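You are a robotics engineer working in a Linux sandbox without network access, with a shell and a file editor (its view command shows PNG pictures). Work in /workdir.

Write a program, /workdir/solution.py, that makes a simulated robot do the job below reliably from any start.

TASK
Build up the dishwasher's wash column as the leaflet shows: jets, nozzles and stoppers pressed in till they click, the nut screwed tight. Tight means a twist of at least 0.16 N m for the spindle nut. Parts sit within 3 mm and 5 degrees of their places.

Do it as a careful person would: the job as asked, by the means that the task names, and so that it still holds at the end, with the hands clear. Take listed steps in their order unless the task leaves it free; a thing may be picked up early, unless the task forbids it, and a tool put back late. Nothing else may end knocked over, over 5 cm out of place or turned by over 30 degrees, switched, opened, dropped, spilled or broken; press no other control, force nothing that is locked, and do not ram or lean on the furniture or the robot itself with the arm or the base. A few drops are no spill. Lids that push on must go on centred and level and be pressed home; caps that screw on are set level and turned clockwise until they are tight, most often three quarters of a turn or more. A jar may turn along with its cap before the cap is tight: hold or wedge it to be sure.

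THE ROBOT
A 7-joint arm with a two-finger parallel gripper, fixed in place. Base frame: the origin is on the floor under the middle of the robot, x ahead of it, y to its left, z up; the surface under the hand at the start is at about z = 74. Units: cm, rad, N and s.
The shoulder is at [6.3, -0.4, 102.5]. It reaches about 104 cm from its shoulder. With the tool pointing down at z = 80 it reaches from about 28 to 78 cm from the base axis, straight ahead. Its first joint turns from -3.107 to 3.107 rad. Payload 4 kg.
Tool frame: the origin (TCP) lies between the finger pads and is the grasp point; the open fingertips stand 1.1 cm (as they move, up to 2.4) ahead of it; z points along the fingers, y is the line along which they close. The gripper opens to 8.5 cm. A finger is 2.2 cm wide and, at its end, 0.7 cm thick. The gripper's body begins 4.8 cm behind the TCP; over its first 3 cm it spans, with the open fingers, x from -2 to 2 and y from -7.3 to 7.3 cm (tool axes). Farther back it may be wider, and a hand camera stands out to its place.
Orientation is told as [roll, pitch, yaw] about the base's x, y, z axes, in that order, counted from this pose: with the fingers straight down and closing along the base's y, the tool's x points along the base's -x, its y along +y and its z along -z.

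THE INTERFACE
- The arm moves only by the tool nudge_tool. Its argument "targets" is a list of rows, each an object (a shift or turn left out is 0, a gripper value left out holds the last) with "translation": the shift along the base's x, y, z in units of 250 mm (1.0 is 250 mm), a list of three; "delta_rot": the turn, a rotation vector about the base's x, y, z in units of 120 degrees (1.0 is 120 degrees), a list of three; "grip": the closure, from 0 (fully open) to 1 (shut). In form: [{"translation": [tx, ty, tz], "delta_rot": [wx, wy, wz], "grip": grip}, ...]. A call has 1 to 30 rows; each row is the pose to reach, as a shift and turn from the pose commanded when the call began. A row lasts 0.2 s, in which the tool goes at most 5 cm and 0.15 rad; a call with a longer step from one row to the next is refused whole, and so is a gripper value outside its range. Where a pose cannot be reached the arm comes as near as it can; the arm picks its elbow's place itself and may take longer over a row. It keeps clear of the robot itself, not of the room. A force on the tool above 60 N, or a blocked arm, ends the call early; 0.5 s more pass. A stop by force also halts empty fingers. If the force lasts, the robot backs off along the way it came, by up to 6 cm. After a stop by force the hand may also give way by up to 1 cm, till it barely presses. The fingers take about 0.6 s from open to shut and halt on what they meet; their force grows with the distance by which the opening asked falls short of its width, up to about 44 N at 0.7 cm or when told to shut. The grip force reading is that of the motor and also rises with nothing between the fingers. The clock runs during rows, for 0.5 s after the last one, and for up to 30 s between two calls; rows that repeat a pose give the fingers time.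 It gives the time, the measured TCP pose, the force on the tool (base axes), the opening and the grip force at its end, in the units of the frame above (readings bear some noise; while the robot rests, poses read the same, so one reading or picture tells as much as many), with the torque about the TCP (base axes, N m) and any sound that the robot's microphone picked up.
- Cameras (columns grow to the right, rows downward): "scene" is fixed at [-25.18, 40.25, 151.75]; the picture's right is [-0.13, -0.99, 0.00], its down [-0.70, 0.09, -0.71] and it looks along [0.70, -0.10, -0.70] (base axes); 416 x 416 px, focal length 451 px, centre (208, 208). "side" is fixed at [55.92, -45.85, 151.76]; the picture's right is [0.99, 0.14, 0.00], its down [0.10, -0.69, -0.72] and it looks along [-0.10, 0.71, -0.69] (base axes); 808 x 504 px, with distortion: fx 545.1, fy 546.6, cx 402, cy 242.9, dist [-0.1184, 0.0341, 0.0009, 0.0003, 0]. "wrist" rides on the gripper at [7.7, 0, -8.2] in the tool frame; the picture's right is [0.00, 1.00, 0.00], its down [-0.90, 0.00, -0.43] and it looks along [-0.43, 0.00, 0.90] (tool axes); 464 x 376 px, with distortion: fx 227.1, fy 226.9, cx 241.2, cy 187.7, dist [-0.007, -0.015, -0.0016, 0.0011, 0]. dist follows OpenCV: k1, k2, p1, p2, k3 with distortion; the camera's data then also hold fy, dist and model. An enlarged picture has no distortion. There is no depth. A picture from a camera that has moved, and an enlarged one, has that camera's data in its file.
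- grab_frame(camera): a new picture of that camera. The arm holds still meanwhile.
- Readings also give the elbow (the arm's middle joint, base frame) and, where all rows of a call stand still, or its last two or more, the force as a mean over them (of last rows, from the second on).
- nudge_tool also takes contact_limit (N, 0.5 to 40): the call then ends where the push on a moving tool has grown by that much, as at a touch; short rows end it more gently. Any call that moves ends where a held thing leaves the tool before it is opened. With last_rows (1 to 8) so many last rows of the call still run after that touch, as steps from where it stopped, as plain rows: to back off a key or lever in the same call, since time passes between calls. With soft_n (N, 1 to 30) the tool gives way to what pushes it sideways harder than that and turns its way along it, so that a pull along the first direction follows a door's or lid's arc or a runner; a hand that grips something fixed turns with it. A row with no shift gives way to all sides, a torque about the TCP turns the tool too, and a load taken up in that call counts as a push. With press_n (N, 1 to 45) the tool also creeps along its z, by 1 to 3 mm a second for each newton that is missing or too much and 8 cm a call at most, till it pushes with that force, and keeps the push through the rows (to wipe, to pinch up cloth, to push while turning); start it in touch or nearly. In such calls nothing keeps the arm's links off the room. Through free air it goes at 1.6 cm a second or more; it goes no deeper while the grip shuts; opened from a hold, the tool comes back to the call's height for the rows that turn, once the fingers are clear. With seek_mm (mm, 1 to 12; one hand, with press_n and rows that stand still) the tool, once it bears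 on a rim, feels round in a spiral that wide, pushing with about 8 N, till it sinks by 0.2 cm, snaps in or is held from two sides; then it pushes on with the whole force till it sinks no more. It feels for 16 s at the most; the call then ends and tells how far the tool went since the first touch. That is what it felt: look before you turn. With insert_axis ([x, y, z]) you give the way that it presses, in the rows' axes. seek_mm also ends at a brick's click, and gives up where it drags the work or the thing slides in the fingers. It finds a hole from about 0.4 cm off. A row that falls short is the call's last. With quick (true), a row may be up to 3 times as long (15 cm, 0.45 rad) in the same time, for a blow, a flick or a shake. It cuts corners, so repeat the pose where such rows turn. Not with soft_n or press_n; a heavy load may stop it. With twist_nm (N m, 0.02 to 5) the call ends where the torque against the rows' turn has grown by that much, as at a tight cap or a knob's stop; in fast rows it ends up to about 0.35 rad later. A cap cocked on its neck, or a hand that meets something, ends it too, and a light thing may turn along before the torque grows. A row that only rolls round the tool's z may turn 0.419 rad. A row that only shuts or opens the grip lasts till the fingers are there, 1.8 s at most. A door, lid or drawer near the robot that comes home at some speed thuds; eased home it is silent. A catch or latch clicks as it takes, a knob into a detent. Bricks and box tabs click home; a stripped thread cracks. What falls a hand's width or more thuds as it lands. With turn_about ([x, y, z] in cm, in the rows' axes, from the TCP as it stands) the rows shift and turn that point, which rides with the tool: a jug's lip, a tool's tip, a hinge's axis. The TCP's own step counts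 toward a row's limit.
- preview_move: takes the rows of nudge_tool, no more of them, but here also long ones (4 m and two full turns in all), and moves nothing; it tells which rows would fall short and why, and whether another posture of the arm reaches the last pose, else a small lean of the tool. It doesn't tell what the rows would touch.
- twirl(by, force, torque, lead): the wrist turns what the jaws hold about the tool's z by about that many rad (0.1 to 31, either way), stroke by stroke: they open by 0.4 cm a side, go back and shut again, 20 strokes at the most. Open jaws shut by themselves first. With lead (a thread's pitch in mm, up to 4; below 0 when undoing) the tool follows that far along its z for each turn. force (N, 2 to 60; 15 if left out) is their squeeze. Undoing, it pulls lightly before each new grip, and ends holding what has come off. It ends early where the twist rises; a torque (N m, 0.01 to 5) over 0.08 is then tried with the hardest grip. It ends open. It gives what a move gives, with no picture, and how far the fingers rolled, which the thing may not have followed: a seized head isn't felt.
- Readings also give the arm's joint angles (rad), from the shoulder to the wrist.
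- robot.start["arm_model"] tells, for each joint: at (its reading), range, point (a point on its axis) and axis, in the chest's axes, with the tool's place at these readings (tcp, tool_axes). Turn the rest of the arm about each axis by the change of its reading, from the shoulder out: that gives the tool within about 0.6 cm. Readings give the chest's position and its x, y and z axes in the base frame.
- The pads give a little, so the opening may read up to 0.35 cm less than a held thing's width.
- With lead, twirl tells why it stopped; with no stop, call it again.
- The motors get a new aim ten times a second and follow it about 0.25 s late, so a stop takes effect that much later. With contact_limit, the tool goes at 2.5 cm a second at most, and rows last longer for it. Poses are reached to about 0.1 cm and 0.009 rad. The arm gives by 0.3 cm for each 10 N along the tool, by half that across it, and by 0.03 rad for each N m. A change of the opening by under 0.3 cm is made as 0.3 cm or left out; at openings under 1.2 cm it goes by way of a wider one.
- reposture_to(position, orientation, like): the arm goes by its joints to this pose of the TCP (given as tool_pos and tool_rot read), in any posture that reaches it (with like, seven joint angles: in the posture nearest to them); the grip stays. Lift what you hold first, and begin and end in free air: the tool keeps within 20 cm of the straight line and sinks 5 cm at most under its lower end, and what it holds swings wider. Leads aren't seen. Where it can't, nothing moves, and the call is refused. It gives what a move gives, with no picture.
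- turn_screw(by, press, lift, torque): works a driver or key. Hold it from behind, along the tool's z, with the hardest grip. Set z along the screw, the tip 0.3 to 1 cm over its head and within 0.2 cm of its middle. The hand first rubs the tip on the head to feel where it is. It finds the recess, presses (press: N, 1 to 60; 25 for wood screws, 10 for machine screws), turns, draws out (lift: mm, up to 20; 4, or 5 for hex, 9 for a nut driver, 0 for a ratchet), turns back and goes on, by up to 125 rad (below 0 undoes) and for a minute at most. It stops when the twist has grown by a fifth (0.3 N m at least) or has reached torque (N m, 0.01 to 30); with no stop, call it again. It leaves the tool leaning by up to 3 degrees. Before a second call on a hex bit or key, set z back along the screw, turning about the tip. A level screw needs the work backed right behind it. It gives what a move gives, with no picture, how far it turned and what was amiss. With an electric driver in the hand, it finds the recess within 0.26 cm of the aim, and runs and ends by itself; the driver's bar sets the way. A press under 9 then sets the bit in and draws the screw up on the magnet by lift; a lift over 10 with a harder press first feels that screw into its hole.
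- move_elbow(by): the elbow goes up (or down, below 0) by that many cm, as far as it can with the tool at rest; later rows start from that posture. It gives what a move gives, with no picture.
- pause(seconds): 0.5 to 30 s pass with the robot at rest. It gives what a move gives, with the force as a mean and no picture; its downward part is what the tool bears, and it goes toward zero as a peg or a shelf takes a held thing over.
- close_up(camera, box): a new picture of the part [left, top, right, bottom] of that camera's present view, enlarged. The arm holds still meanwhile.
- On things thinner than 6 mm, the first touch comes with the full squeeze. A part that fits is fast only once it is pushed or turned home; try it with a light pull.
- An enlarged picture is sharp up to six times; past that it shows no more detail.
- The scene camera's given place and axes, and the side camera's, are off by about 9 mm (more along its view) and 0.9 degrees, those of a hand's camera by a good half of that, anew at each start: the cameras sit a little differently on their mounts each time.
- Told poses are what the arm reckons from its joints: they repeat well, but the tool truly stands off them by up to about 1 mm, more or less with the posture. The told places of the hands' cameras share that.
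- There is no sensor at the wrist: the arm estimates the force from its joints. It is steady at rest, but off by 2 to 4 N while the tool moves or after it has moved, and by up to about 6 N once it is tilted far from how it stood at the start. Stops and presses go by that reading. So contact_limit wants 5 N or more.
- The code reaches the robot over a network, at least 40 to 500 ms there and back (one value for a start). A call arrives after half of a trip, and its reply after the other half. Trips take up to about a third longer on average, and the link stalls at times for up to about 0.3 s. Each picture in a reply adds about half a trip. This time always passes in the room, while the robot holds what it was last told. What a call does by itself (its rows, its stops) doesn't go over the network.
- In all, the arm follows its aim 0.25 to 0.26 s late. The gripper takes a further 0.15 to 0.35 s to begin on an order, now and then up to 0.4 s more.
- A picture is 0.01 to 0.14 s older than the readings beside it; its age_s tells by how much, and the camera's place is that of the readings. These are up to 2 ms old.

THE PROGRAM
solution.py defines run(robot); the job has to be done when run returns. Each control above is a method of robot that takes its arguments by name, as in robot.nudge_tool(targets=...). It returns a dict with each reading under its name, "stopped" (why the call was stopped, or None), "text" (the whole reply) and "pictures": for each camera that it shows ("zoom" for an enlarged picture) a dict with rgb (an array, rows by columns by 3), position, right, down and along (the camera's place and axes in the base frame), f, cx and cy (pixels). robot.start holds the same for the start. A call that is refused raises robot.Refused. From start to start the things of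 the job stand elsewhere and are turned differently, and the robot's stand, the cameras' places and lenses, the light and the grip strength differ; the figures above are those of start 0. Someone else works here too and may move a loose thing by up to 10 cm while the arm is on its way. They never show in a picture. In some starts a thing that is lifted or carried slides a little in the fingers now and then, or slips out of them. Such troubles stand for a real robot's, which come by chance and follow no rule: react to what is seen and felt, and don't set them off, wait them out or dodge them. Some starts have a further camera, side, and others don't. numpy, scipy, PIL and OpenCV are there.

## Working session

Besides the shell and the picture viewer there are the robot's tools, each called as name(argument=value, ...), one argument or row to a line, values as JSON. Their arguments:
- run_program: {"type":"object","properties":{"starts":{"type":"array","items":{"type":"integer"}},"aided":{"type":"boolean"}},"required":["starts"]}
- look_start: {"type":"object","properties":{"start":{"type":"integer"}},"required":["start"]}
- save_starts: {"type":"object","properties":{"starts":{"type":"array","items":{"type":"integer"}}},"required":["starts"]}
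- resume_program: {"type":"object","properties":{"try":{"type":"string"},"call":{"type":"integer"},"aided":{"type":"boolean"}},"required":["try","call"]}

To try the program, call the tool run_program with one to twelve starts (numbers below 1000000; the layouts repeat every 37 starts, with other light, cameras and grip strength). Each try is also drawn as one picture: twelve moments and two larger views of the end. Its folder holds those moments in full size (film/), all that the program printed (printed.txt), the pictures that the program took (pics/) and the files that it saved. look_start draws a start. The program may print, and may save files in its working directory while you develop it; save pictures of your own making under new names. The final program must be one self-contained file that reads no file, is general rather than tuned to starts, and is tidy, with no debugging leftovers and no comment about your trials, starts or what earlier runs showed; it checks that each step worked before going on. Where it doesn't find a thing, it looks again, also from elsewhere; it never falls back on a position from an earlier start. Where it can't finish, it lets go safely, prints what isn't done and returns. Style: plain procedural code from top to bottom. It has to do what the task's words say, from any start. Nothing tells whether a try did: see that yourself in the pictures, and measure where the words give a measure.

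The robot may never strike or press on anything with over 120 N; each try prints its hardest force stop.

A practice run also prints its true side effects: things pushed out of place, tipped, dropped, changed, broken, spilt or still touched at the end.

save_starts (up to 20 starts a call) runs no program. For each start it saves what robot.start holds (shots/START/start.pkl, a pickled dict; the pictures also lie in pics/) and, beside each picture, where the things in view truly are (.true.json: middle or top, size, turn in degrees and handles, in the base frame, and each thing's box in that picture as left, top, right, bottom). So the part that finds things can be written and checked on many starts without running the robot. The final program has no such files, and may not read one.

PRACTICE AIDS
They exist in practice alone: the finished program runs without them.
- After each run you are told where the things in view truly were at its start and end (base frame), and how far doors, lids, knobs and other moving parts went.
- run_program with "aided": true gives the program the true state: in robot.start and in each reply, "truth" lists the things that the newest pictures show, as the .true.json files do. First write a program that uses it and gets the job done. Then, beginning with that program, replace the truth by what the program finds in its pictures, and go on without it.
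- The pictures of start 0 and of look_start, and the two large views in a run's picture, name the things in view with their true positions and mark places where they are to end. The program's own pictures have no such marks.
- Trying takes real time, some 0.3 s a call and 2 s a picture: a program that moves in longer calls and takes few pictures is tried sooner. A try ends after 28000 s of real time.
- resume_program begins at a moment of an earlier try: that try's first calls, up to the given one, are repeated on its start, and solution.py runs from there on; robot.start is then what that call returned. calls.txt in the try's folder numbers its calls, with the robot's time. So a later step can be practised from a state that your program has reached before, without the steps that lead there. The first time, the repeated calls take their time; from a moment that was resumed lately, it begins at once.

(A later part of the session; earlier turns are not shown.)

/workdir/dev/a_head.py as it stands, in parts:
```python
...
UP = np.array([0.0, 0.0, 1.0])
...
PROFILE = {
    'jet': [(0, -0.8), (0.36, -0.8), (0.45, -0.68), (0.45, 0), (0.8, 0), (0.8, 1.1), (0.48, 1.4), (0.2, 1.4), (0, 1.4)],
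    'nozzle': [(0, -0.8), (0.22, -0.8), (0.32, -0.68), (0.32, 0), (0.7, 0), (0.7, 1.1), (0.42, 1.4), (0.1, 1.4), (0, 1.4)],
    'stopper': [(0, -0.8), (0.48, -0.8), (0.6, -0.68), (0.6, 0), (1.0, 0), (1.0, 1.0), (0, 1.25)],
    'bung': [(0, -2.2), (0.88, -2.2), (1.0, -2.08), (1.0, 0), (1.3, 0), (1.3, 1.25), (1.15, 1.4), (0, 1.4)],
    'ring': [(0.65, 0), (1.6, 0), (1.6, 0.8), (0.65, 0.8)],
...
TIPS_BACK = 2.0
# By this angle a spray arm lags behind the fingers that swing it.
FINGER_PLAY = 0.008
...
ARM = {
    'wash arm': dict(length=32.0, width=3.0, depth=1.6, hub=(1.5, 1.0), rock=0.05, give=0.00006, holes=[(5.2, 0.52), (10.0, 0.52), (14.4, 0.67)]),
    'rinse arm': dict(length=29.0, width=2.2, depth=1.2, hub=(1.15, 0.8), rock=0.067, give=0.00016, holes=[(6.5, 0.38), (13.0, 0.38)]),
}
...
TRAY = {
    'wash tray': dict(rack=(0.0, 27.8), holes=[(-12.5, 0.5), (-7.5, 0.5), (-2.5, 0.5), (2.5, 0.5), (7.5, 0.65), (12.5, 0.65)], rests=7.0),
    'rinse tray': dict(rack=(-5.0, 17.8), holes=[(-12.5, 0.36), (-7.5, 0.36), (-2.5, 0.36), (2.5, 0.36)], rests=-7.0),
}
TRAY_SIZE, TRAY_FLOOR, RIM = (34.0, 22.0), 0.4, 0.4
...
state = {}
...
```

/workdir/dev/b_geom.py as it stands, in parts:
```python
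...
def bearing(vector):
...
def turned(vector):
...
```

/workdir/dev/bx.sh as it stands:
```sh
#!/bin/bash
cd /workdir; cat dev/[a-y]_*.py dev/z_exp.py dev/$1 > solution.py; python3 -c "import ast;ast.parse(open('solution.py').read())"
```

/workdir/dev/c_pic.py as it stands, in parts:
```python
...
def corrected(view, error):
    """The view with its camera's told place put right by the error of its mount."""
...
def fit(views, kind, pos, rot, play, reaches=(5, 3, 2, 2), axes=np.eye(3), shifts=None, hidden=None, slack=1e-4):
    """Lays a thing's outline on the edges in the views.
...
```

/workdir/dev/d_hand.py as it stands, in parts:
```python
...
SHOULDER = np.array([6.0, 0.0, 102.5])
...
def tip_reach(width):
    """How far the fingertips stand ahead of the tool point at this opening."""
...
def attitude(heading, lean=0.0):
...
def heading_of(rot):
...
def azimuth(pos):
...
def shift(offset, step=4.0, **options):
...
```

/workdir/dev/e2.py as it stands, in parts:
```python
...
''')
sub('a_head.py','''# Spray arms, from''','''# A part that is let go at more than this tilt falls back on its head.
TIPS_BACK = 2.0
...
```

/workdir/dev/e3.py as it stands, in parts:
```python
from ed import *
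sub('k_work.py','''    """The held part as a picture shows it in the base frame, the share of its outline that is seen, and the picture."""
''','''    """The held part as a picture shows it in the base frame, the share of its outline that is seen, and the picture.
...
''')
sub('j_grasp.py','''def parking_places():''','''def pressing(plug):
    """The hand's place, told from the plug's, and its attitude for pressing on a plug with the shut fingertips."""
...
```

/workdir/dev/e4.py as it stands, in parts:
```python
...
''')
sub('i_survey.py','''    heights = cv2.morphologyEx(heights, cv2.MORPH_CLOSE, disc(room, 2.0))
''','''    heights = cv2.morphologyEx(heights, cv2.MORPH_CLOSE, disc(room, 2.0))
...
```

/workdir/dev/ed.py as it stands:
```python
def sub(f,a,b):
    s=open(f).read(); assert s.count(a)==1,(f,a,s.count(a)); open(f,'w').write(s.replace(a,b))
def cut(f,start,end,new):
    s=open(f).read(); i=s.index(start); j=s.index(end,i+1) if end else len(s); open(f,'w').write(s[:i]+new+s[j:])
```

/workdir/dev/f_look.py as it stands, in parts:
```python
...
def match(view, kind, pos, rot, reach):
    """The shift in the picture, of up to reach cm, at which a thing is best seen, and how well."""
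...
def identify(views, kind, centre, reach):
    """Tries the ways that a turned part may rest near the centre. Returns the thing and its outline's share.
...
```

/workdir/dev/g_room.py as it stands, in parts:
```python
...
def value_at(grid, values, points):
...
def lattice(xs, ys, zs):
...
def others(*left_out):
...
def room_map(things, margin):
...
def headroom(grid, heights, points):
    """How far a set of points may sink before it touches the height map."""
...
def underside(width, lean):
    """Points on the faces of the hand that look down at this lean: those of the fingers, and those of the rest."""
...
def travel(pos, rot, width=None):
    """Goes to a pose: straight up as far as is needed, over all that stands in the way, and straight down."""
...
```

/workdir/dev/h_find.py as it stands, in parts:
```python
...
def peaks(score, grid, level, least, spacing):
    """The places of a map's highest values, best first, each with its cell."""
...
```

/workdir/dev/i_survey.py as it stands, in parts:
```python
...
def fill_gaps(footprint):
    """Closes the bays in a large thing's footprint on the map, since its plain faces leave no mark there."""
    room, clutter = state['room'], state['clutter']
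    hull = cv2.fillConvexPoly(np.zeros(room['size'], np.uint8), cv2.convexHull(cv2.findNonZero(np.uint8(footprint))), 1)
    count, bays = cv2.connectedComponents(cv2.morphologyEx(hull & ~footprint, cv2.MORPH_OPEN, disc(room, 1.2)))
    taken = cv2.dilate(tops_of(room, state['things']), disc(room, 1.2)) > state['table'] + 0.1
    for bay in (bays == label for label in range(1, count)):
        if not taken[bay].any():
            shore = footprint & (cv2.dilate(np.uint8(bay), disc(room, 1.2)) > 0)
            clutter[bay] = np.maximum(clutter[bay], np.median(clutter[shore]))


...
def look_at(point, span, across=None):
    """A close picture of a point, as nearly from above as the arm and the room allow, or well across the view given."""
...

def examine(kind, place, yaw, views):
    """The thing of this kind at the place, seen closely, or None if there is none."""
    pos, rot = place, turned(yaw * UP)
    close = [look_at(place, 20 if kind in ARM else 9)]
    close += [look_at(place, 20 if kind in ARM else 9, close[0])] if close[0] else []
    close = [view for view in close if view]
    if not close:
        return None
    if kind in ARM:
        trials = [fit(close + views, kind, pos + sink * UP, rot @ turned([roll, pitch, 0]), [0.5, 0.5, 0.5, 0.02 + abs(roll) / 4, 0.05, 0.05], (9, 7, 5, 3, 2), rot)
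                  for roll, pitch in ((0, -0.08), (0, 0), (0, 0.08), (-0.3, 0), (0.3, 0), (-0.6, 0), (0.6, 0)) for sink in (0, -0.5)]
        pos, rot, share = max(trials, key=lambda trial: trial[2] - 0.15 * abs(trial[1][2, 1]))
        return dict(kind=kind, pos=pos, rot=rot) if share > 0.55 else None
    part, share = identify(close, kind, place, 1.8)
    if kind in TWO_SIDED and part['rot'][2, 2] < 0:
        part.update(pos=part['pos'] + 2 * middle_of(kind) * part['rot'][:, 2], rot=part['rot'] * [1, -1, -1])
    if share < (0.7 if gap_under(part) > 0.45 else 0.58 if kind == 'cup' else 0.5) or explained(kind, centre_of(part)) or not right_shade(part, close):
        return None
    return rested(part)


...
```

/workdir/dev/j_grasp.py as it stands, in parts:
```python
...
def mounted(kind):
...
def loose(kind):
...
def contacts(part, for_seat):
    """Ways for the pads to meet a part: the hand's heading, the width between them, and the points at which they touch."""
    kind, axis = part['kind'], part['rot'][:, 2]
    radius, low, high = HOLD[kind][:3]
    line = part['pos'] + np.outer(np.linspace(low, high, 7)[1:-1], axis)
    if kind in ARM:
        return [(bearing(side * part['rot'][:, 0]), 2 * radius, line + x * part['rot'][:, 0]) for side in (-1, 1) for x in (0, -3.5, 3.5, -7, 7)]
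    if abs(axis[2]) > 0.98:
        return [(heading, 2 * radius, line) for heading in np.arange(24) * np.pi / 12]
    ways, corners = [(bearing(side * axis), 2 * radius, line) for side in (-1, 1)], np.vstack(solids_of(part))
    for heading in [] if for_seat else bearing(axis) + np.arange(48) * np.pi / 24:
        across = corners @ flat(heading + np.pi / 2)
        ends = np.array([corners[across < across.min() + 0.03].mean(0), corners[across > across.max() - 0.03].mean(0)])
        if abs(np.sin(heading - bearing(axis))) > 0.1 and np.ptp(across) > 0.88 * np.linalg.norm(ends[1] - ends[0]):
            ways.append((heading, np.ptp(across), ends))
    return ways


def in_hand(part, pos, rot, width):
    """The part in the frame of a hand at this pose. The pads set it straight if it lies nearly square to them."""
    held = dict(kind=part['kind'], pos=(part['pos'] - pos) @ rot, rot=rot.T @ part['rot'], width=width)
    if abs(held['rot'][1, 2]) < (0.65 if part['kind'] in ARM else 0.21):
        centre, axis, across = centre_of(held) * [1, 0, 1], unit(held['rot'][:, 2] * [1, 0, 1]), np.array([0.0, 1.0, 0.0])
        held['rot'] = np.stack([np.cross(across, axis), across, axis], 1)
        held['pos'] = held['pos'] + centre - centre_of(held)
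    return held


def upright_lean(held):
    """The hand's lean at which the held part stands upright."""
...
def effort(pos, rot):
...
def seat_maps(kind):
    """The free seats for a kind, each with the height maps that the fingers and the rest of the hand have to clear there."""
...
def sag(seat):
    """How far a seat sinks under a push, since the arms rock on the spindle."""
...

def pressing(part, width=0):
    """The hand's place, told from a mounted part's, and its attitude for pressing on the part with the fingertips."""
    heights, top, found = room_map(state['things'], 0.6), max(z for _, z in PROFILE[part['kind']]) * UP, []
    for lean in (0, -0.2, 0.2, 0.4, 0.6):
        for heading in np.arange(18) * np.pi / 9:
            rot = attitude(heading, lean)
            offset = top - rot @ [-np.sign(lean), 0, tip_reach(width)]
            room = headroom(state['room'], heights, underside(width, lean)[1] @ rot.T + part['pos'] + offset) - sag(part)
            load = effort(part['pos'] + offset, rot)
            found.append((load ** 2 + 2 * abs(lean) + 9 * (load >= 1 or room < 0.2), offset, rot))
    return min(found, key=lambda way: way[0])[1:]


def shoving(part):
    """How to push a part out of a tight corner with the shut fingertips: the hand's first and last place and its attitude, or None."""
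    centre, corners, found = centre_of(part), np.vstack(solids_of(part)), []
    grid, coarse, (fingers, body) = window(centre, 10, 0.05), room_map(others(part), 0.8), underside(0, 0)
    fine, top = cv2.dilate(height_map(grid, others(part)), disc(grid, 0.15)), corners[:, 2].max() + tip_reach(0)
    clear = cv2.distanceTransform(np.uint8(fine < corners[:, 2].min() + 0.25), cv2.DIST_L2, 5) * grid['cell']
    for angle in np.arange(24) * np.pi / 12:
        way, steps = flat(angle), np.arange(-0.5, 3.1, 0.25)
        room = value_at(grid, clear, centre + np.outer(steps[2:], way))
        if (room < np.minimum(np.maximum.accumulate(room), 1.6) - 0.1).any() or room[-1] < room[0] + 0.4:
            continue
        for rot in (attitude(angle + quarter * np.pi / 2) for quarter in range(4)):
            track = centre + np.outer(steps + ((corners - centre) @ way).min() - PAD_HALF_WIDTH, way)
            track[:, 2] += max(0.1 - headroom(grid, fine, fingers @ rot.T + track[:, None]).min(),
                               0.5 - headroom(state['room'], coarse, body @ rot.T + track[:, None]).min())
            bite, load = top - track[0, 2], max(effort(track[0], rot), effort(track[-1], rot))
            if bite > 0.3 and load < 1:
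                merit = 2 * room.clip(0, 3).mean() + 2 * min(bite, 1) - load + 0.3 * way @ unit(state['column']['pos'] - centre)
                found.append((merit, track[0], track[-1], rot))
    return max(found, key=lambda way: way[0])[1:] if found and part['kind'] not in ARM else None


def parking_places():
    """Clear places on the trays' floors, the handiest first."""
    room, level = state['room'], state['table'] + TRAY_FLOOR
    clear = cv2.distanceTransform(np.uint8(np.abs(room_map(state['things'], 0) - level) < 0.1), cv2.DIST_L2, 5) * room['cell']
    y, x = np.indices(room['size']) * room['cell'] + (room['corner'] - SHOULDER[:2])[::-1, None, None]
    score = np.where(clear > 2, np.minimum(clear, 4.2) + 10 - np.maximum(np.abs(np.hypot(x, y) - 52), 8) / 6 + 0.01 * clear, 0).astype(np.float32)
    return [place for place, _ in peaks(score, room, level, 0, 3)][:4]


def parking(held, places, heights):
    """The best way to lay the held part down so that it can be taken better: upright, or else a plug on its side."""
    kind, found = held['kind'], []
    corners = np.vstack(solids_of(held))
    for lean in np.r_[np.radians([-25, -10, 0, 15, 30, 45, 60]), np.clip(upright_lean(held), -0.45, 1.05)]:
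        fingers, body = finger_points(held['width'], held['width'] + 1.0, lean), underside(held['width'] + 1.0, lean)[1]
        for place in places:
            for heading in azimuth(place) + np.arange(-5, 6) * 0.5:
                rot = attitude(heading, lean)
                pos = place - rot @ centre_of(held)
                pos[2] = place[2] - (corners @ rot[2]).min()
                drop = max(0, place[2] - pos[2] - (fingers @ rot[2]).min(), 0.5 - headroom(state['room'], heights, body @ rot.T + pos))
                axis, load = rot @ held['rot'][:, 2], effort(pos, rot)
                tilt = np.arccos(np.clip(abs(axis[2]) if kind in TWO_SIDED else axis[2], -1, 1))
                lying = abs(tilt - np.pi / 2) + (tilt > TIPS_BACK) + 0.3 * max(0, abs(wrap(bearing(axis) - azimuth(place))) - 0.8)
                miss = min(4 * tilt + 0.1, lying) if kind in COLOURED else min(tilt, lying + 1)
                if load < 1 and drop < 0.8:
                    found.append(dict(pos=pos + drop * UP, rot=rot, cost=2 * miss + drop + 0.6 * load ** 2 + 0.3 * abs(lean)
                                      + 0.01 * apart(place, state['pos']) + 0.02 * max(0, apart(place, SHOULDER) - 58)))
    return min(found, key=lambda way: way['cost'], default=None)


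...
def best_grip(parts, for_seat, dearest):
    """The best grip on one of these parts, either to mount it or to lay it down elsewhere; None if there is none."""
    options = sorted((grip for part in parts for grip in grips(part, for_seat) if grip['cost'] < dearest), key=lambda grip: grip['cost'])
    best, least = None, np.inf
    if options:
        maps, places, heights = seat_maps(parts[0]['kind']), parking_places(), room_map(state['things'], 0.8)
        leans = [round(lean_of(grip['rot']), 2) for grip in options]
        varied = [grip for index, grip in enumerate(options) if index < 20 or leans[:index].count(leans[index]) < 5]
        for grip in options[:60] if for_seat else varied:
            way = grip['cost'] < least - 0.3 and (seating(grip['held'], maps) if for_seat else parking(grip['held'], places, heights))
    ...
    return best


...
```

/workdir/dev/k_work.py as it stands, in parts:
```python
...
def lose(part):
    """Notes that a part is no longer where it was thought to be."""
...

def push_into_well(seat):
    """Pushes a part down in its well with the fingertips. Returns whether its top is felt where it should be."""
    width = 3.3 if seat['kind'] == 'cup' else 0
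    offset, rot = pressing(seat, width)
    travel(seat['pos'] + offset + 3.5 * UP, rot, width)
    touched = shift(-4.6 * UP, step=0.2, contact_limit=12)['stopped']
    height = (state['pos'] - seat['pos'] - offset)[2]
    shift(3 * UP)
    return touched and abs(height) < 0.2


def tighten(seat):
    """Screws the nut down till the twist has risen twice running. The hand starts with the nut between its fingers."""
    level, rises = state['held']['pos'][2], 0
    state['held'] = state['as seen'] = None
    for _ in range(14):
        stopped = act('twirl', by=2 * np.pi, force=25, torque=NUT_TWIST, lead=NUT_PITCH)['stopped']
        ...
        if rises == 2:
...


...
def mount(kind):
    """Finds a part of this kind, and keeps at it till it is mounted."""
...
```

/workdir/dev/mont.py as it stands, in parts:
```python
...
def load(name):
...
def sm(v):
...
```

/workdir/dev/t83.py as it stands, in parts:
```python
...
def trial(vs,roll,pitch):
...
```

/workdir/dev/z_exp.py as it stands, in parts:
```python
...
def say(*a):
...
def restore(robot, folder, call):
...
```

View /workdir/m.png

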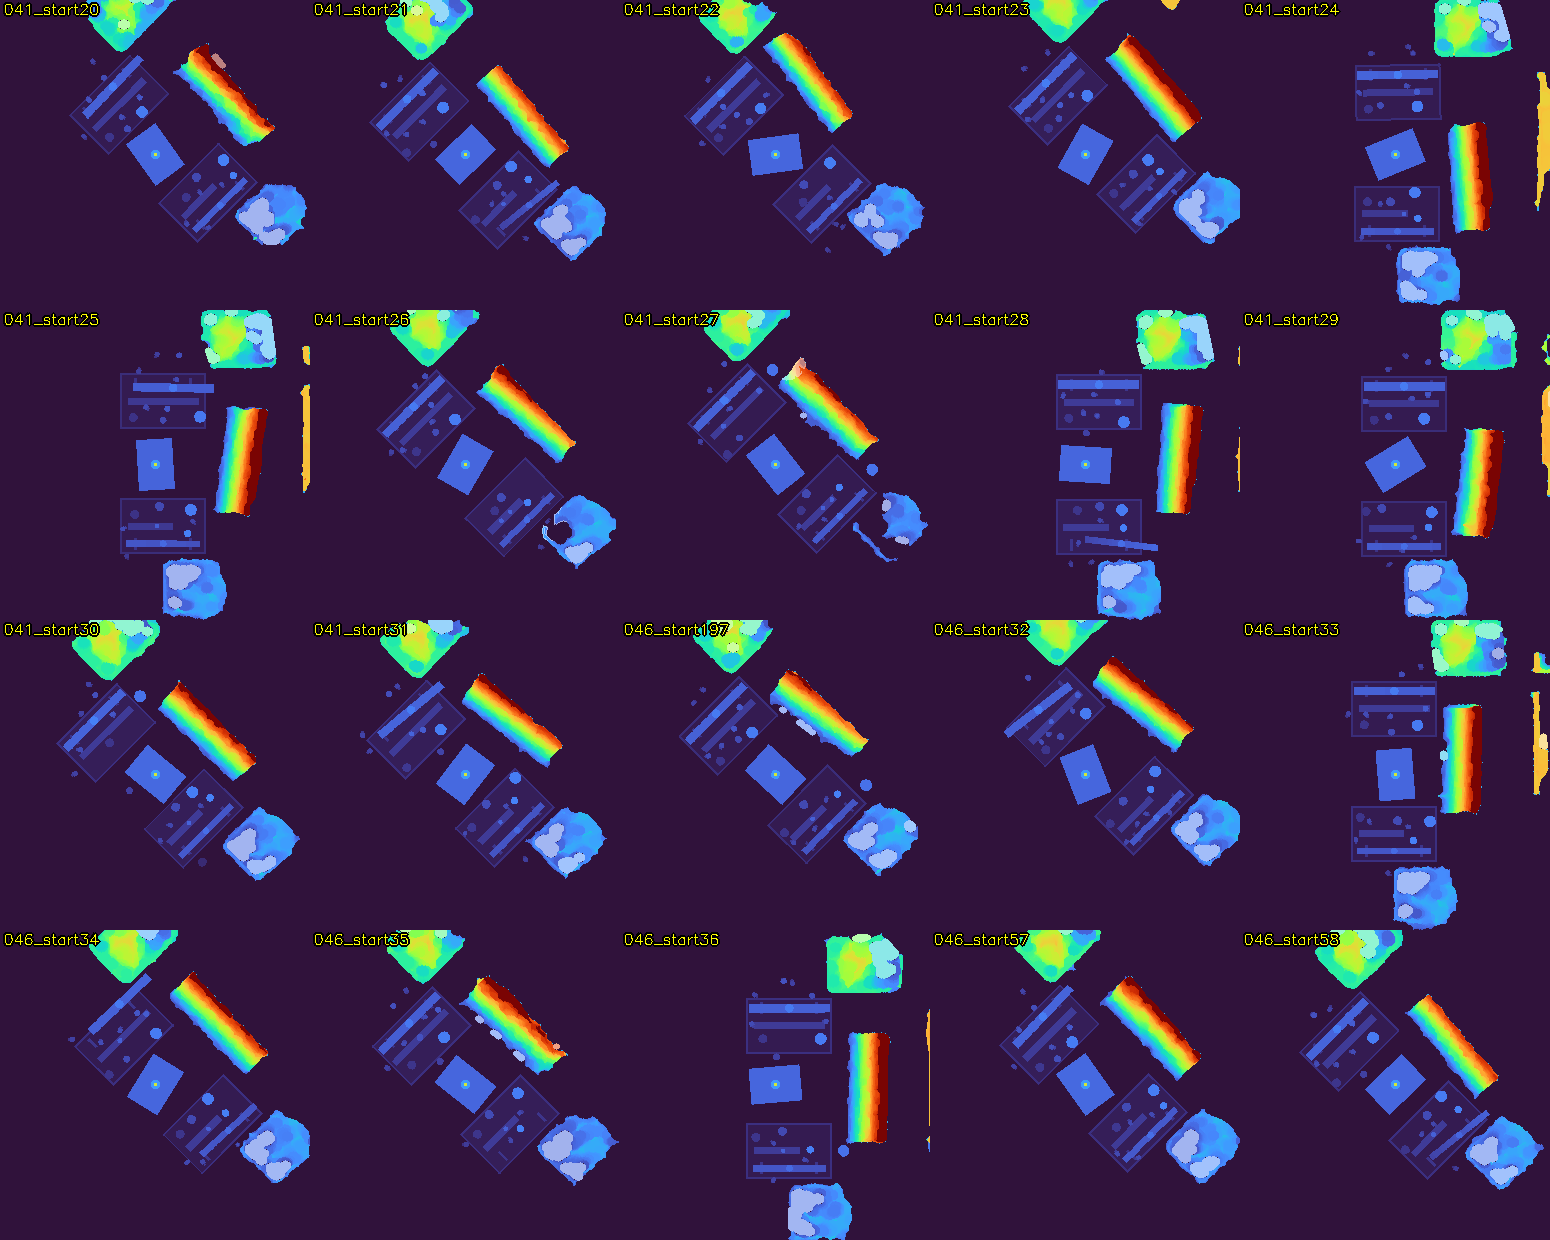

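```bash
cd /workdir/dev; cat > e1.py <<'E'
from ed import *
sub('i_survey.py',"        if not taken[bay].any():","        if bay.sum() * room['cell'] ** 2 > 22 and not taken[bay].any():")
cut('i_survey.py',"def examine(kind, place, yaw, views):","    part, share = identify(close","""def fit_arm(views, kind, place, yaw):
    \"\"\"A loose arm near this place and yaw, or None. It may lie askew or rolled over on an edge.\"\"\"
    level, trials = turned(yaw * UP), []
    for roll, pitch in ((0, 0), (0, -0.08), (0, 0.08), (-0.3, 0), (0.3, 0), (-0.6, 0), (0.6, 0)):
        rot = level @ turned([roll, pitch, 0])
        pos = place + ARM[kind]['depth'] / 2 * (rot[:, 2] - UP)
        for shifts in (None, [match(view, kind, pos, rot, 1.0)[0] for view in views]):
            trials.append(fit(views, kind, pos, rot, [0.5, 0.5, 0.5, 0.02 + abs(roll) / 3, 0.05, 0.05], (9, 7, 5, 3, 2), level, shifts))
    pos, rot, share = max(trials, key=lambda trial: trial[2] - 0.15 * abs(trial[1][2, 1]))
    return dict(kind=kind, pos=pos, rot=rot) if share > 0.55 else None


def examine(kind, place, yaw, views):
    \"\"\"The thing of this kind at the place, seen closely, or None if there is none.\"\"\"
    close = [look_at(place, 20 if kind in ARM else 9)]
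    close += [look_at(place, 20 if kind in ARM else 9, close[0])] if close[0] else []
    close = [view for view in close if view]
    if not close:
        return None
    if kind in ARM:
        return fit_arm(close + views, kind, place, yaw)
""")
sub('j_grasp.py',"< (0.65 if part['kind'] in ARM else 0.21):","< 0.21:")
E
python3 e1.py; cat t82.py; python3 t85.py 046_start33 046_start35 046_start197 041_start27 041_start25
```

```text
from lib import *
import sys
from multiprocessing import Pool
def job(run):
    L=load(run); S=[d for d in L if d['tag']=='state']; state.update(S[0]['state'])
    views=[corrected(sm(d),state['camera error']) for d in L if d['tag']=='survey'][:18]
    ex=[sm(d) for d in L if d['tag']=='examine'][:4]; out=run
    for kind,close in zip(ARM,(ex[:2],ex[2:])):
        t=[x for x in state['things'] if x['kind']==kind][0]
        place=np.r_[t['pos'][:2],state['table']+1+ARM[kind]['depth']]; rot=turned(bearing(t['rot'][:,0])*UP)
        for vs in (close+views,close):
            tr=[fit(vs,kind,place,rot@turned([roll,pitch,0]),[0.5,0.5,0.5,0.1,0.05,0.05],(9,7,5,3,2)) for roll,pitch in ((0,0),(0,-0.08),(0,0.08),(-0.4,0),(0.4,0))]
            p,r,s=max(tr,key=lambda x:x[2]); out+='  %s %.2f z %.2f roll %.0f'%(kind[:4],s,p[2],np.degrees(np.arcsin(r[2,1])))
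    return out
if __name__=='__main__':
    runs=[d.split('/')[-1] for d in sorted(glob.glob('../runs/046*')+glob.glob('../runs/041*'))]
    with Pool(4) as p:
        for o in p.map(job,runs): print(o)
```

View /workdir/m.png

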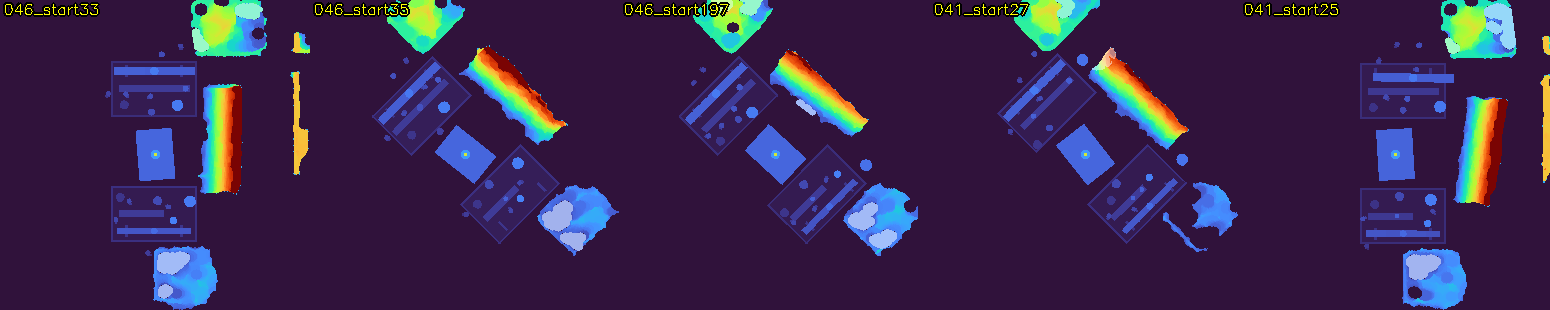

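```bash
cd /workdir/dev; cat > t86.py <<'E'
from lib import *
import sys,time
from multiprocessing import Pool
def job(run):
    L=load(run); S=[d for d in L if d['tag']=='state']; state.update(S[0]['state'])
    views=[corrected(sm(d),state['camera error']) for d in L if d['tag']=='survey'][:18]
    ex=[sm(d) for d in L if d['tag']=='examine'][:4]; out=run
    for kind,close in zip(ARM,(ex[:2],ex[2:])):
        t=[x for x in state['things'] if x['kind']==kind][0]
        place=np.r_[t['pos'][:2]+[0.1,-0.1],state['table']+1+ARM[kind]['depth']]; yaw=bearing(t['rot'][:,0])+0.01
        for vs in (close+views,close):
            t0=time.process_time(); a=fit_arm(vs,kind,place,yaw)
            out+='  | %s '%kind[:4]+('None' if a is None else 'd %s roll %.0f %.1fs'%((a['pos']-t['pos']).round(2),np.degrees(np.arcsin(a['rot'][2,1])),time.process_time()-t0))
    return out
if __name__=='__main__':
    runs=[d.split('/')[-1] for d in sorted(glob.glob('../runs/046*')+glob.glob('../runs/041*'))]
    with Pool(4) as p:
        for o in p.map(job,runs): print(o)
E
OMP_NUM_THREADS=1 python3 t86.py
```

```text
041_start20  | wash d [ 0. -0. -0.] roll 1 2.8s  | wash d [0.02 0.03 0.02] roll 1 0.4s  | rins d [ 0.01 -0.01 -0.02] roll 0 2.4s  | rins d [ 0.04 -0.08 -0.13] roll 0 0.4s
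041_start21  | wash d [-0.  0.  0.] roll -1 2.7s  | wash d [0.01 0.   0.02] roll -1 0.5s  | rins d [ 0.  0. -0.] roll -1 2.5s  | rins d [-0.01 -0.03  0.08] roll -0 0.4s
041_start22  | wash d [-0. -0. -0.] roll 0 2.7s  | wash d [-0.03  0.02  0.06] roll 0 0.5s  | rins d [ 0.    0.   -0.01] roll -0 2.2s  | rins d [0.   0.   0.04] roll -3 0.4s
041_start23  | wash d [-0.  0. -0.] roll 1 2.8s  | wash d [ 0.02 -0.01 -0.03] roll 1 0.5s  | rins d [-0.   -0.    0.01] roll -1 2.5s  | rins d [ 0.02 -0.   -0.01] roll 1 0.5s
041_start24  | wash d [-0. -0.  0.] roll 0 2.8s  | wash d [-0.03  0.01 -0.05] roll 0 0.4s  | rins d [ 0. -0.  0.] roll 0 2.4s  | rins d [ 0.02 -0.   -0.  ] roll 0 0.4s
041_start25  | wash d [ 0. -0. -0.] roll 1 2.8s  | wash d [-0.01 -0.01 -0.02] roll 1 0.5s  | rins d [-0. -0. -0.] roll -3 2.6s  | rins d [ 0.02 -0.02 -0.08] roll 0 0.4s
041_start26  | wash d [-0. -0. -0.] roll -0 2.9s  | wash d [0.03 0.   0.05] roll -1 0.4s  | rins d [ 0. -0.  0.] roll -0 2.2s  | rins d [0.02 0.01 0.  ] roll -0 0.4s
041_start27  | wash d [0. 0. 0.] roll -1 2.8s  | wash d [-0.01  0.02 -0.02] roll -1 0.5s  | rins d [ 0.01  0.   -0.02] roll 0 2.5s  | rins d [ 0.03  0.05 -0.07] roll 0 0.4s
041_start28  | wash d [-0.  0. -0.] roll 1 2.7s  | wash d [ 0.    0.01 -0.01] roll 1 0.4s  | rins d [-0. -0. -0.] roll -1 2.2s  | rins d [ 0.07  0.   -0.1 ] roll 3 0.4s
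041_start29  | wash d [-0. -0.  0.] roll 1 2.6s  | wash d [-0.03 -0.   -0.02] roll 0 0.4s  | rins d [-0. -0.  0.] roll -1 2.4s  | rins d [-0.06 -0.01  0.05] roll -1 0.4s
041_start30  | wash d [ 0.  0. -0.] roll -1 2.5s  | wash d [ 0.02  0.04 -0.02] roll -1 0.4s  | rins d [-0. -0. -0.] roll -1 2.4s  | rins d [ 0.03  0.03 -0.01] roll 2 0.4s
041_start31  | wash d [ 0.  0. -0.] roll -0 2.4s  | wash d [ 0.02  0.03 -0.02] roll -0 0.4s  | rins d [-0. -0. -0.] roll -2 2.4s  | rins d [ 0.05 -0.01  0.01] roll -0 0.4s
046_start197  | wash d [ 0.  0. -0.] roll 1 2.4s  | wash d [ 0.   -0.01 -0.  ] roll 1 0.4s  | rins d [ 0.  0. -0.] roll -1 2.1s  | rins d [-0.   -0.01  0.01] roll -3 0.4s
046_start32  | wash d [ 0.  0. -0.] roll 1 2.6s  | wash d [-0.01  0.01  0.03] roll 1 0.3s  | rins d [ 0.  0. -0.] roll -1 2.3s  | rins d [-0.02 -0.03  0.07] roll -4 0.4s
046_start33  | wash d [-0.  0.  0.] roll -0 2.7s  | wash d [-0.02  0.01 -0.03] roll -1 0.4s  | rins d [-0.    0.   -0.03] roll -2 2.4s  | rins d [-0.01 -0.01 -0.  ] roll 1 0.4s
046_start34  | wash d [ 0.  0. -0.] roll -6 2.5s  | wash d [ 0.02 -0.01  0.02] roll -6 0.4s  | rins d [-0. -0.  0.] roll -3 2.4s  | rins d [ 0.01 -0.    0.04] roll -3 0.4s
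046_start35  | wash d [ 0. -0. -0.] roll 0 2.7s  | wash d [-0.04  0.07  0.12] roll 1 0.4s  | rins None  | rins None
046_start36  | wash d [ 0.  0. -0.] roll 1 2.7s  | wash d [ 0. -0. -0.] roll 1 0.4s  | rins d [-0.    0.   -0.01] roll -3 2.2s  | rins d [-0.01 -0.01  0.02] roll -4 0.3s
046_start57  | wash d [-0.  0.  0.] roll 1 2.6s  | wash d [0.01 0.03 0.03] roll 1 0.4s  | rins d [ 0. -0. -0.] roll 0 2.5s  | rins d [ 0.   -0.02 -0.01] roll 0 0.4s
046_start58  | wash d [ 0.  0. -0.] roll -1 2.7s  | wash d [-0.01 -0.    0.02] roll -1 0.4s  | rins d [-0.  0. -0.] roll -1 2.0s  | rins d [-0.   -0.    0.01] roll -2 0.4s
046_start60  | wash d [-0.  0. -0.] roll 1 2.7s  | wash d [0.02 0.01 0.01] roll 1 0.5s  | rins d [ 0. -0. -0.] roll 0 2.5s  | rins d [ 0.02 -0.02 -0.07] roll 1 0.4s
046_start61  | wash d [-0.  0. -0.] roll 0 2.7s  | wash d [ 0.02 -0.01  0.04] roll -1 0.4s  | rins d [ 0.  0. -0.] roll 0 2.3s  | rins d [ 0.02 -0.02  0.04] roll 0 0.4s
046_start62  | wash d [-0.  0.  0.] roll -0 2.7s  | wash d [-0.01  0.    0.01] roll -1 0.5s  | rins d [-0.  0.  0.] roll -1 2.5s  | rins d [ 0.03 -0.    0.04] roll 0 0.4s
046_start64  | wash d [ 0.  0. -0.] roll -1 2.5s  | wash d [-0.    0.01 -0.01] roll -1 0.4s  | rins d [ 0.    0.   -0.02] roll -0 2.2s  | rins d [0.02 0.03 0.01] roll -0 0.3s
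```

```bash
cd /workdir/dev; cat > e1.py <<'E'
from ed import *
cut('j_grasp.py',"def parking_places():","def parking(held",'''def level_beds(kind):
    """Places along the trays on which an arm would lie level, each with the headings that lay it there."""
    heights, arm, found = room_map(state['things'], 0), ARM[kind], []
    strip = lattice(np.linspace(-0.5, 0.5, 120) * arm['length'], np.linspace(-0.5, 0.5, 9) * (arm['width'] + 0.6), [0])
    for tray in (thing for thing in state['things'] if thing['kind'] in TRAY):
        for middle in tray['pos'] + np.outer(np.arange(-7, 8), tray['rot'][:, 1]):
            tops = value_at(state['room'], heights, strip @ tray['rot'].T + middle).reshape(18, 60).max(1)
            if np.ptp(tops) < 0.05:
                found.append((np.r_[middle[:2], tops.max()], bearing(tray['rot'][:, 0]) + np.array([0, np.pi])))
    return found


def parking_places(kind):
    """Clear places on the trays for a part of this kind, each with the headings at which the hand may lay it there."""
    if kind in ARM:
        return level_beds(kind)
    room, level = state['room'], state['table'] + TRAY_FLOOR
    clear = cv2.distanceTransform(np.uint8(np.abs(room_map(state['things'], 0) - level) < 0.1), cv2.DIST_L2, 5) * room['cell']
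    y, x = np.indices(room['size']) * room['cell'] + (room['corner'] - SHOULDER[:2])[::-1, None, None]
    score = np.where(clear > 2, np.minimum(clear, 4.2) + 10 - np.maximum(np.abs(np.hypot(x, y) - 52), 8) / 6 + 0.01 * clear, 0).astype(np.float32)
    return [(place, azimuth(place) + np.arange(-5, 6) * 0.5) for place, _ in peaks(score, room, level, 0, 3)][:4]


''')
sub('j_grasp.py',"""    for lean in np.r_[np.radians([-25, -10, 0, 15, 30, 45, 60]), np.clip(upright_lean(held), -0.45, 1.05)]:""","""    for lean in np.r_[np.radians([] if kind in ARM else [-25, -10, 0, 15, 30, 45, 60]), np.clip(upright_lean(held), -0.45, 1.05)]:""")
sub('j_grasp.py',"""        for place in places:
            for heading in azimuth(place) + np.arange(-5, 6) * 0.5:""","""        for place, headings in places:
            for heading in headings:""")
sub('j_grasp.py',"""        maps, places, heights = seat_maps(parts[0]['kind']), parking_places(), room_map(state['things'], 0.8)""","""        maps, places, heights = seat_maps(parts[0]['kind']), parking_places(parts[0]['kind']), room_map(state['things'], 0.8)""")
sub('k_work.py',"parking_places(), room_map","parking_places(state['held']['kind']), room_map")
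sub('j_grasp.py',"""        return [(bearing(side * part['rot'][:, 0]), 2 * radius, line + x * part['rot'][:, 0]) for side in (-1, 1) for x in (0, -3.5, 3.5, -7, 7)]
""","""        along, roll = part['rot'][:, 0], np.arcsin(abs(part['rot'][2, 1]))
        width = 2 * radius if roll < SQUARE else ARM[kind]['width'] * np.cos(roll) + ARM[kind]['depth'] * np.sin(roll)
        return [(bearing(side * along), width, line + x * along) for side in (-1, 1) for x in (0, -3.5, 3.5, -7, 7) if x or roll < SQUARE]
""")
sub('j_grasp.py',"< 0.21:","< SQUARE:")
sub('a_head.py',"# By this angle a spray arm lags","# The pads set a part straight that is tilted against them by less than this.\nSQUARE = 0.21\n# By this angle a spray arm lags")
cut('j_grasp.py',"def pressing(part, width=0):","def shoving",'''def pressing(part, width=0, tried=()):
    """The hand's place, told from a mounted part's, and its attitude for pressing on the part with the fingertips.

    The fingers stand across the headings already tried, where that can be done.
    """
    heights, top, found = room_map(state['things'], 0.6), max(z for _, z in PROFILE[part['kind']]) * UP, []
    for lean in (0, -0.2, 0.2, 0.4, 0.6):
        for heading in np.arange(18) * np.pi / 9:
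            rot = attitude(heading, lean)
            offset = top - rot @ [-np.sign(lean), 0, tip_reach(width)]
            room = headroom(state['room'], heights, underside(width, lean)[1] @ rot.T + part['pos'] + offset) - sag(part)
            load, likeness = effort(part['pos'] + offset, rot), sum(np.cos(heading - other) ** 8 for other in tried)
            found.append((load ** 2 + 2 * abs(lean) + 2 * likeness + 9 * (load >= 1 or room < 0.2), offset, rot))
    return min(found, key=lambda way: way[0])[1:]


''')
cut('k_work.py',"def push_into_well(seat):","def tighten",'''def push_into_well(seat):
    """Pushes a part down in its well with the fingertips, from several sides if it is cocked. Returns whether its top is felt where it should be."""
    width, tried = 3.3 if seat['kind'] == 'cup' else 0, []
    for _ in range(4):
        offset, rot = pressing(seat, width, tried)
        tried.append(heading_of(rot))
        travel(seat['pos'] + offset + 3.5 * UP, rot, width)
        touched = shift(-4.6 * UP, step=0.2, contact_limit=12)['stopped']
        height = (state['pos'] - seat['pos'] - offset)[2]
        shift(3 * UP)
        if not touched or height < 0.2:
            break
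    return touched and abs(height) < 0.2


''')
E
python3 e1.py
cat > p19.py <<'E'
def experiment(robot):
    restore(state['robot'], '046_start35', 571)
    state['things'] = others(loose('rinse arm')[0])
    arm = examine('rinse arm', np.array([79.6, 4.9, 76.2]), np.radians(46), [])
    say(arm)
    state['things'].append(arm)
    mount('rinse arm')
E
./bx.sh p19.py; ls ../runs | tail -5
```

```text
046_start62
046_start64
047_start62
048_start62
049_start35
```

resume_program(
  try="046_start35",
  call=571,
)

```text
start 35: the program ran to its end; ended at 886 s after 59 calls; force stops 0; side effects: none; picture: runs/050_start35/film.png
truly, at the start (base frame, cm): wash column middle [53.9, 26.8, 81.1], turned -38.0 degrees; filter cup middle [45.5, 45.6, 76.1], turned 11.0 degrees; filter cup middle [75.0, 23.3, 76.1], turned -45.0 degrees; drain bung middle [75.9, 9.3, 76.2], turned 79.0 degrees; slip ring middle [32.5, 34.6, 74.8], turned 167.0 degrees; slip ring middle [58.7, 7.1, 74.8], turned -45.0 degrees; spacer bush middle [43.8, 36.1, 74.8], turned 129.0 degrees; wash arm middle [31.5, 51.3, 76.5], turned 45.0 degrees; rinse arm middle [79.7, 4.8, 75.9], turned -135.0 degrees; wash jet middle [22.8, 33.3, 74.8], turned -125.0 degrees; wash jet middle [29.4, 43.4, 75.2], turned -20.0 degrees; wash jet middle [37.4, 53.8, 75.2], turned 103.0 degrees; wash jet middle [30.3, 64.2, 74.8], turned -71.0 degrees; arm stopper middle [25.2, 58.2, 75.0], turned -29.0 degrees; arm stopper middle [43.1, 56.8, 75.4], turned -161.0 degrees; rinse nozzle middle [71.9, 4.7, 75.1], turned -152.0 degrees
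truly, at the end (base frame, cm): wash column middle [53.9, 26.8, 81.1], turned -38.0 degrees; filter cup middle [59.5, 24.0, 76.5], turned 12.0 degrees; filter cup middle [49.8, 31.7, 76.5], turned -80.0 degrees; drain bung middle [51.0, 23.1, 76.6], turned -152.0 degrees; slip ring middle [32.5, 34.6, 74.8], turned 167.0 degrees; slip ring middle [54.0, 26.9, 79.4], turned -23.0 degrees; spacer bush middle [53.9, 26.8, 83.2], turned 29.0 degrees; wash arm middle [54.0, 26.9, 81.1], turned 24.0 degrees; rinse arm middle [53.9, 26.8, 85.0], turned -129.0 degrees; wash jet middle [44.8, 22.9, 81.7], turned -10.0 degrees; wash jet middle [58.7, 29.0, 81.7], turned -85.0 degrees; wash jet middle [63.1, 30.9, 81.7], turned 132.0 degrees; wash jet middle [49.2, 24.8, 81.7], turned -92.0 degrees; arm stopper middle [40.7, 21.1, 81.7], turned 89.0 degrees; arm stopper middle [67.3, 32.7, 81.7], turned 147.0 degrees; rinse nozzle middle [71.9, 4.7, 75.1], turned -152.0 degrees
```

```bash
cd /workdir/dev; cut -c1-200 ../runs/050_start35/out.txt | grep -v "held d" | head -30; cat > p19.py <<'E'
def experiment(robot):
    restore(state['robot'], '046_start62', 228)
    lose(mounted('cup')[0])
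    mount('cup')
    mount('cup')
E
./bx.sh p19.py
```

```text
  820 577 {'kind': 'rinse arm', 'pos': array([79.81,  4.72, 76.11]), 'rot': array([[ 0.71, -0.53,  0.46],
       [ 0.7 ,  0.55, -0.45],
       [-0.01,  0.64,  0.76]])}
  820 577 MOUNT rinse arm
  820 577   > search
  820 577   plan rinse arm PARK [79.81  4.72 76.11] tilt 40 lean 10 11 head 42 w 2.46 3.86 cost 0.72 1.61 short  
  828 581     fit refit_loose rinse arm share 0.81 d [ 0.03 -0.   -0.07] turn [-0. -0.  0.] #4
  833 584    rise 0.00
  840 590    taken w 2.48 held [3.13 0.31 2.04] lean 10 [0.9, 0.92, 0.93] #4
  840 590   > park
  855 602   > search
  855 602   plan rinse arm seat [67.42 15.18 75.62] tilt 2 lean 0 -0 head 31 w 2.30 3.70 cost 0.29 0.02 short 0 
  859 605     fit refit_loose rinse arm share 0.86 d [ 0.   -0.01 -0.05] turn [ 0. -0. -0.] #7
  866 612    taken w 2.21 held [-0.01  0.    1.36] lean -0 [0.93, 0.82, 0.82] #8
  866 612   seat [0.  0.  8.2] lean -0 head 22 short 0.00
  870 615 !! SETBACK in feel_in the rinse arm has slid in the fingers [53.89 26.8  92.51] w 2.21 [0.597, 0.667, 0.162, 1.304, -0.11, 1.182, 0.473] #10
  870 615   > regain
  871 616   seat [0.  0.  8.2] lean -0 head 22 short 0.00
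  879 622    .feel_in 7 p [54.0, 26.85, 86.86] F [-0.3, 0.3, 0.7] w 2.21 38.70 stop stopped in row 8: the force on the tool changed by 
  879 622    fed h 0.03 sag 0.00 
  882 626     fit sits rinse arm share 0.80 d [ 0.   -0.01 -0.09] turn [-0.  0. -0.] #11
  882 626     fit sits rinse arm share 0.80 d [ 0.   -0.01 -0.09] turn [-0.  0. -0.] #11
  882 626    sits True
  885 628     arm rinse arm share 0.77 d [-0.04  0.01 -0.  ] dyaw -0.14 off -0.14 #12
  885 628     arm wash arm share 0.93 d [-0.04  0.08 -0.  ] dyaw 0.35 off 62.19 #12
  885 628 DONE
```

resume_program(
  try="046_start62",
  call=228,
)

```text
start 62: the program ran to its end; ended at 540 s after 72 calls; force stops 0; side effects: none; picture: runs/051_start62/film.png
truly, at the start (base frame, cm): wash column middle [45.4, -23.3, 81.1], turned 93.0 degrees; filter cup middle [63.2, -4.3, 76.1], turned 33.0 degrees; filter cup middle [59.5, -41.5, 76.1], turned -90.0 degrees; drain bung middle [58.3, -50.9, 76.2], turned 179.0 degrees; slip ring middle [36.5, -4.5, 74.8], turned -90.0 degrees; slip ring middle [37.1, -43.3, 74.8], turned -127.0 degrees; spacer bush middle [48.4, -5.5, 75.2], turned 13.0 degrees; wash arm middle [52.4, 7.4, 76.5], turned 179.0 degrees; rinse arm middle [48.5, -55.0, 76.2], turned 0.0 degrees; wash jet middle [38.8, 14.3, 74.8], turned 160.0 degrees; wash jet middle [41.8, -0.6, 75.2], turned 54.0 degrees; wash jet middle [53.6, 10.7, 75.2], turned -86.0 degrees; wash jet middle [45.9, 20.5, 74.8], turned 154.0 degrees; arm stopper middle [50.2, -1.0, 75.4], turned 162.0 degrees; arm stopper middle [54.8, 20.3, 75.0], turned -114.0 degrees; rinse nozzle middle [32.7, -48.9, 75.1], turned 81.0 degrees
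truly, at the end (base frame, cm): wash column middle [45.4, -23.3, 81.1], turned 93.0 degrees; filter cup middle [44.7, -29.7, 77.6], turned -141.0 degrees; filter cup middle [43.8, -17.1, 76.5], turned -79.0 degrees; drain bung middle [50.1, -23.0, 76.6], turned 74.0 degrees; slip ring middle [36.5, -4.5, 74.8], turned -90.0 degrees; slip ring middle [37.1, -43.3, 74.8], turned -127.0 degrees; spacer bush middle [48.4, -5.5, 75.2], turned 13.0 degrees; wash arm middle [52.4, 7.4, 76.5], turned 179.0 degrees; rinse arm middle [48.5, -55.0, 76.2], turned 0.0 degrees; wash jet middle [38.8, 14.3, 74.8], turned 160.0 degrees; wash jet middle [41.8, -0.6, 75.2], turned 54.0 degrees; wash jet middle [53.6, 10.7, 75.2], turned -86.0 degrees; wash jet middle [45.9, 20.5, 74.8], turned 154.0 degrees; arm stopper middle [50.2, -1.0, 75.4], turned 162.0 degrees; arm stopper middle [54.8, 20.3, 75.0], turned -114.0 degrees; rinse nozzle middle [32.7, -48.9, 75.1], turned 107.0 degrees
```

```bash
cd /workdir/dev; cut -c1-220 ../runs/051_start62/out.txt | grep -v "held d" | head -60; python3 pv.py 051_start62 "examine,search_near,sits,end" 4 0.8
```

```text
  394 229 MOUNT cup
  394 229   > search_near
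  400 235   identify cup [ 40.86 -31.4   76.02] share 0.32 [ 41.17 -31.97  76.59] [-0.07  1.   -0.04] #4
  409 239   identify cup [ 40.66 -31.4   76.47] share 0.30 [ 41.16 -31.98  76.55] [-0.06  1.   -0.04] #6
  418 243   identify cup [ 40.46 -29.6   76.47] share 0.32 [ 40.99 -31.09  76.55] [ 0.07 -0.31  0.95] #8
  431 249   identify cup [ 40.86 -31.4   76.02] share 0.31 [ 41.19 -31.96  76.56] [-0.07  1.   -0.02] #11
  439 253   identify cup [ 40.66 -31.2   76.47] share 0.30 [ 41.19 -31.97  76.6 ] [-0.06  1.   -0.05] #13
  447 257   identify cup [ 50.86 -34.6   76.47] share 0.14 [ 51.91 -35.07  75.75] [-0.11  0.05  0.99] #15
  456 261   identify cup [ 44.62 -29.46  76.52] share 0.31 [ 44.61 -29.51  76.5 ] [0.01 0.   1.  ] #17
  456 261    pressing [-6.2  1.2 -2.2] lean 0 head -22 load 0.00
  470 264    .push_into_well 12 p [44.75, -29.61, 81.24] F [2.7, -2.3, 1.4] w 3.26 0.70 stop stopped in row 18: the force on the tool changed b 
  471 265    pressing [-6.2  1.2 -2.2] lean 0 head 58 load 0.00
  481 268    .push_into_well 12 p [44.44, -29.55, 81.54] F [-0.2, -1.7, -0.3] w 2.86 0.00 stop stopped in row 17: the force on the tool changed b 
  482 269    pressing [-6.2  1.2 -2.2] lean 0 head 18 load 0.00
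  490 272    .push_into_well 12 p [44.58, -29.58, 81.86] F [-1.3, -0.9, 7.4] w 3.09 4.60 stop stopped in row 17: the force on the tool changed b 
  491 273    pressing [-6.2  1.2 -2.2] lean 23 head 118 load 0.65
  504 277    .push_into_well 12 p [44.63, -29.21, 80.79] F [-0.9, 1.1, 5.4] w 2.92 2.40 stop stopped in row 22: the force on the tool changed b 
  506 278    pushed True [0.01 0.   8.8 ]
  506 278 MOUNT cup
  506 278   > search
  506 278   plan cup seat [ 59.53 -41.44  76.13] tilt 0 lean 0 -0 head -22 w 4.30 5.70 cost 0.15 0.17 short 0.16 
  512 281     fit refit_loose cup share 0.63 d [ 0.05 -0.08  0.06] turn [-0. -0. -0.] #19
  521 287    taken w 4.22 held [0.02 0.   4.28] lean -1 [0.56, 0.52, 0.51] #20
  521 287   seat [ 6.2  1.2 -2.2] lean -1 head -22 short 0.12
  533 294    fed h 0.15 sag 0.00 
  537 298     fit sits cup share 0.59 d [ 0.01 -0.07  0.12] turn [-1.  1. -0.] #22
  537 298     fit sits cup share 0.40 d [0.02 0.02 0.  ] turn [-1.  1.  0.] #22
  537 298     fit sits cup share 0.31 d [ 0.11  0.15 -0.72] turn [-0. -3. -0.] #22
  537 298     fit sits cup share 0.37 d [ 0.21 -0.07 -0.48] turn [ 0. -3.  0.] #22
  537 298    sits True
  537 298 DONE
```

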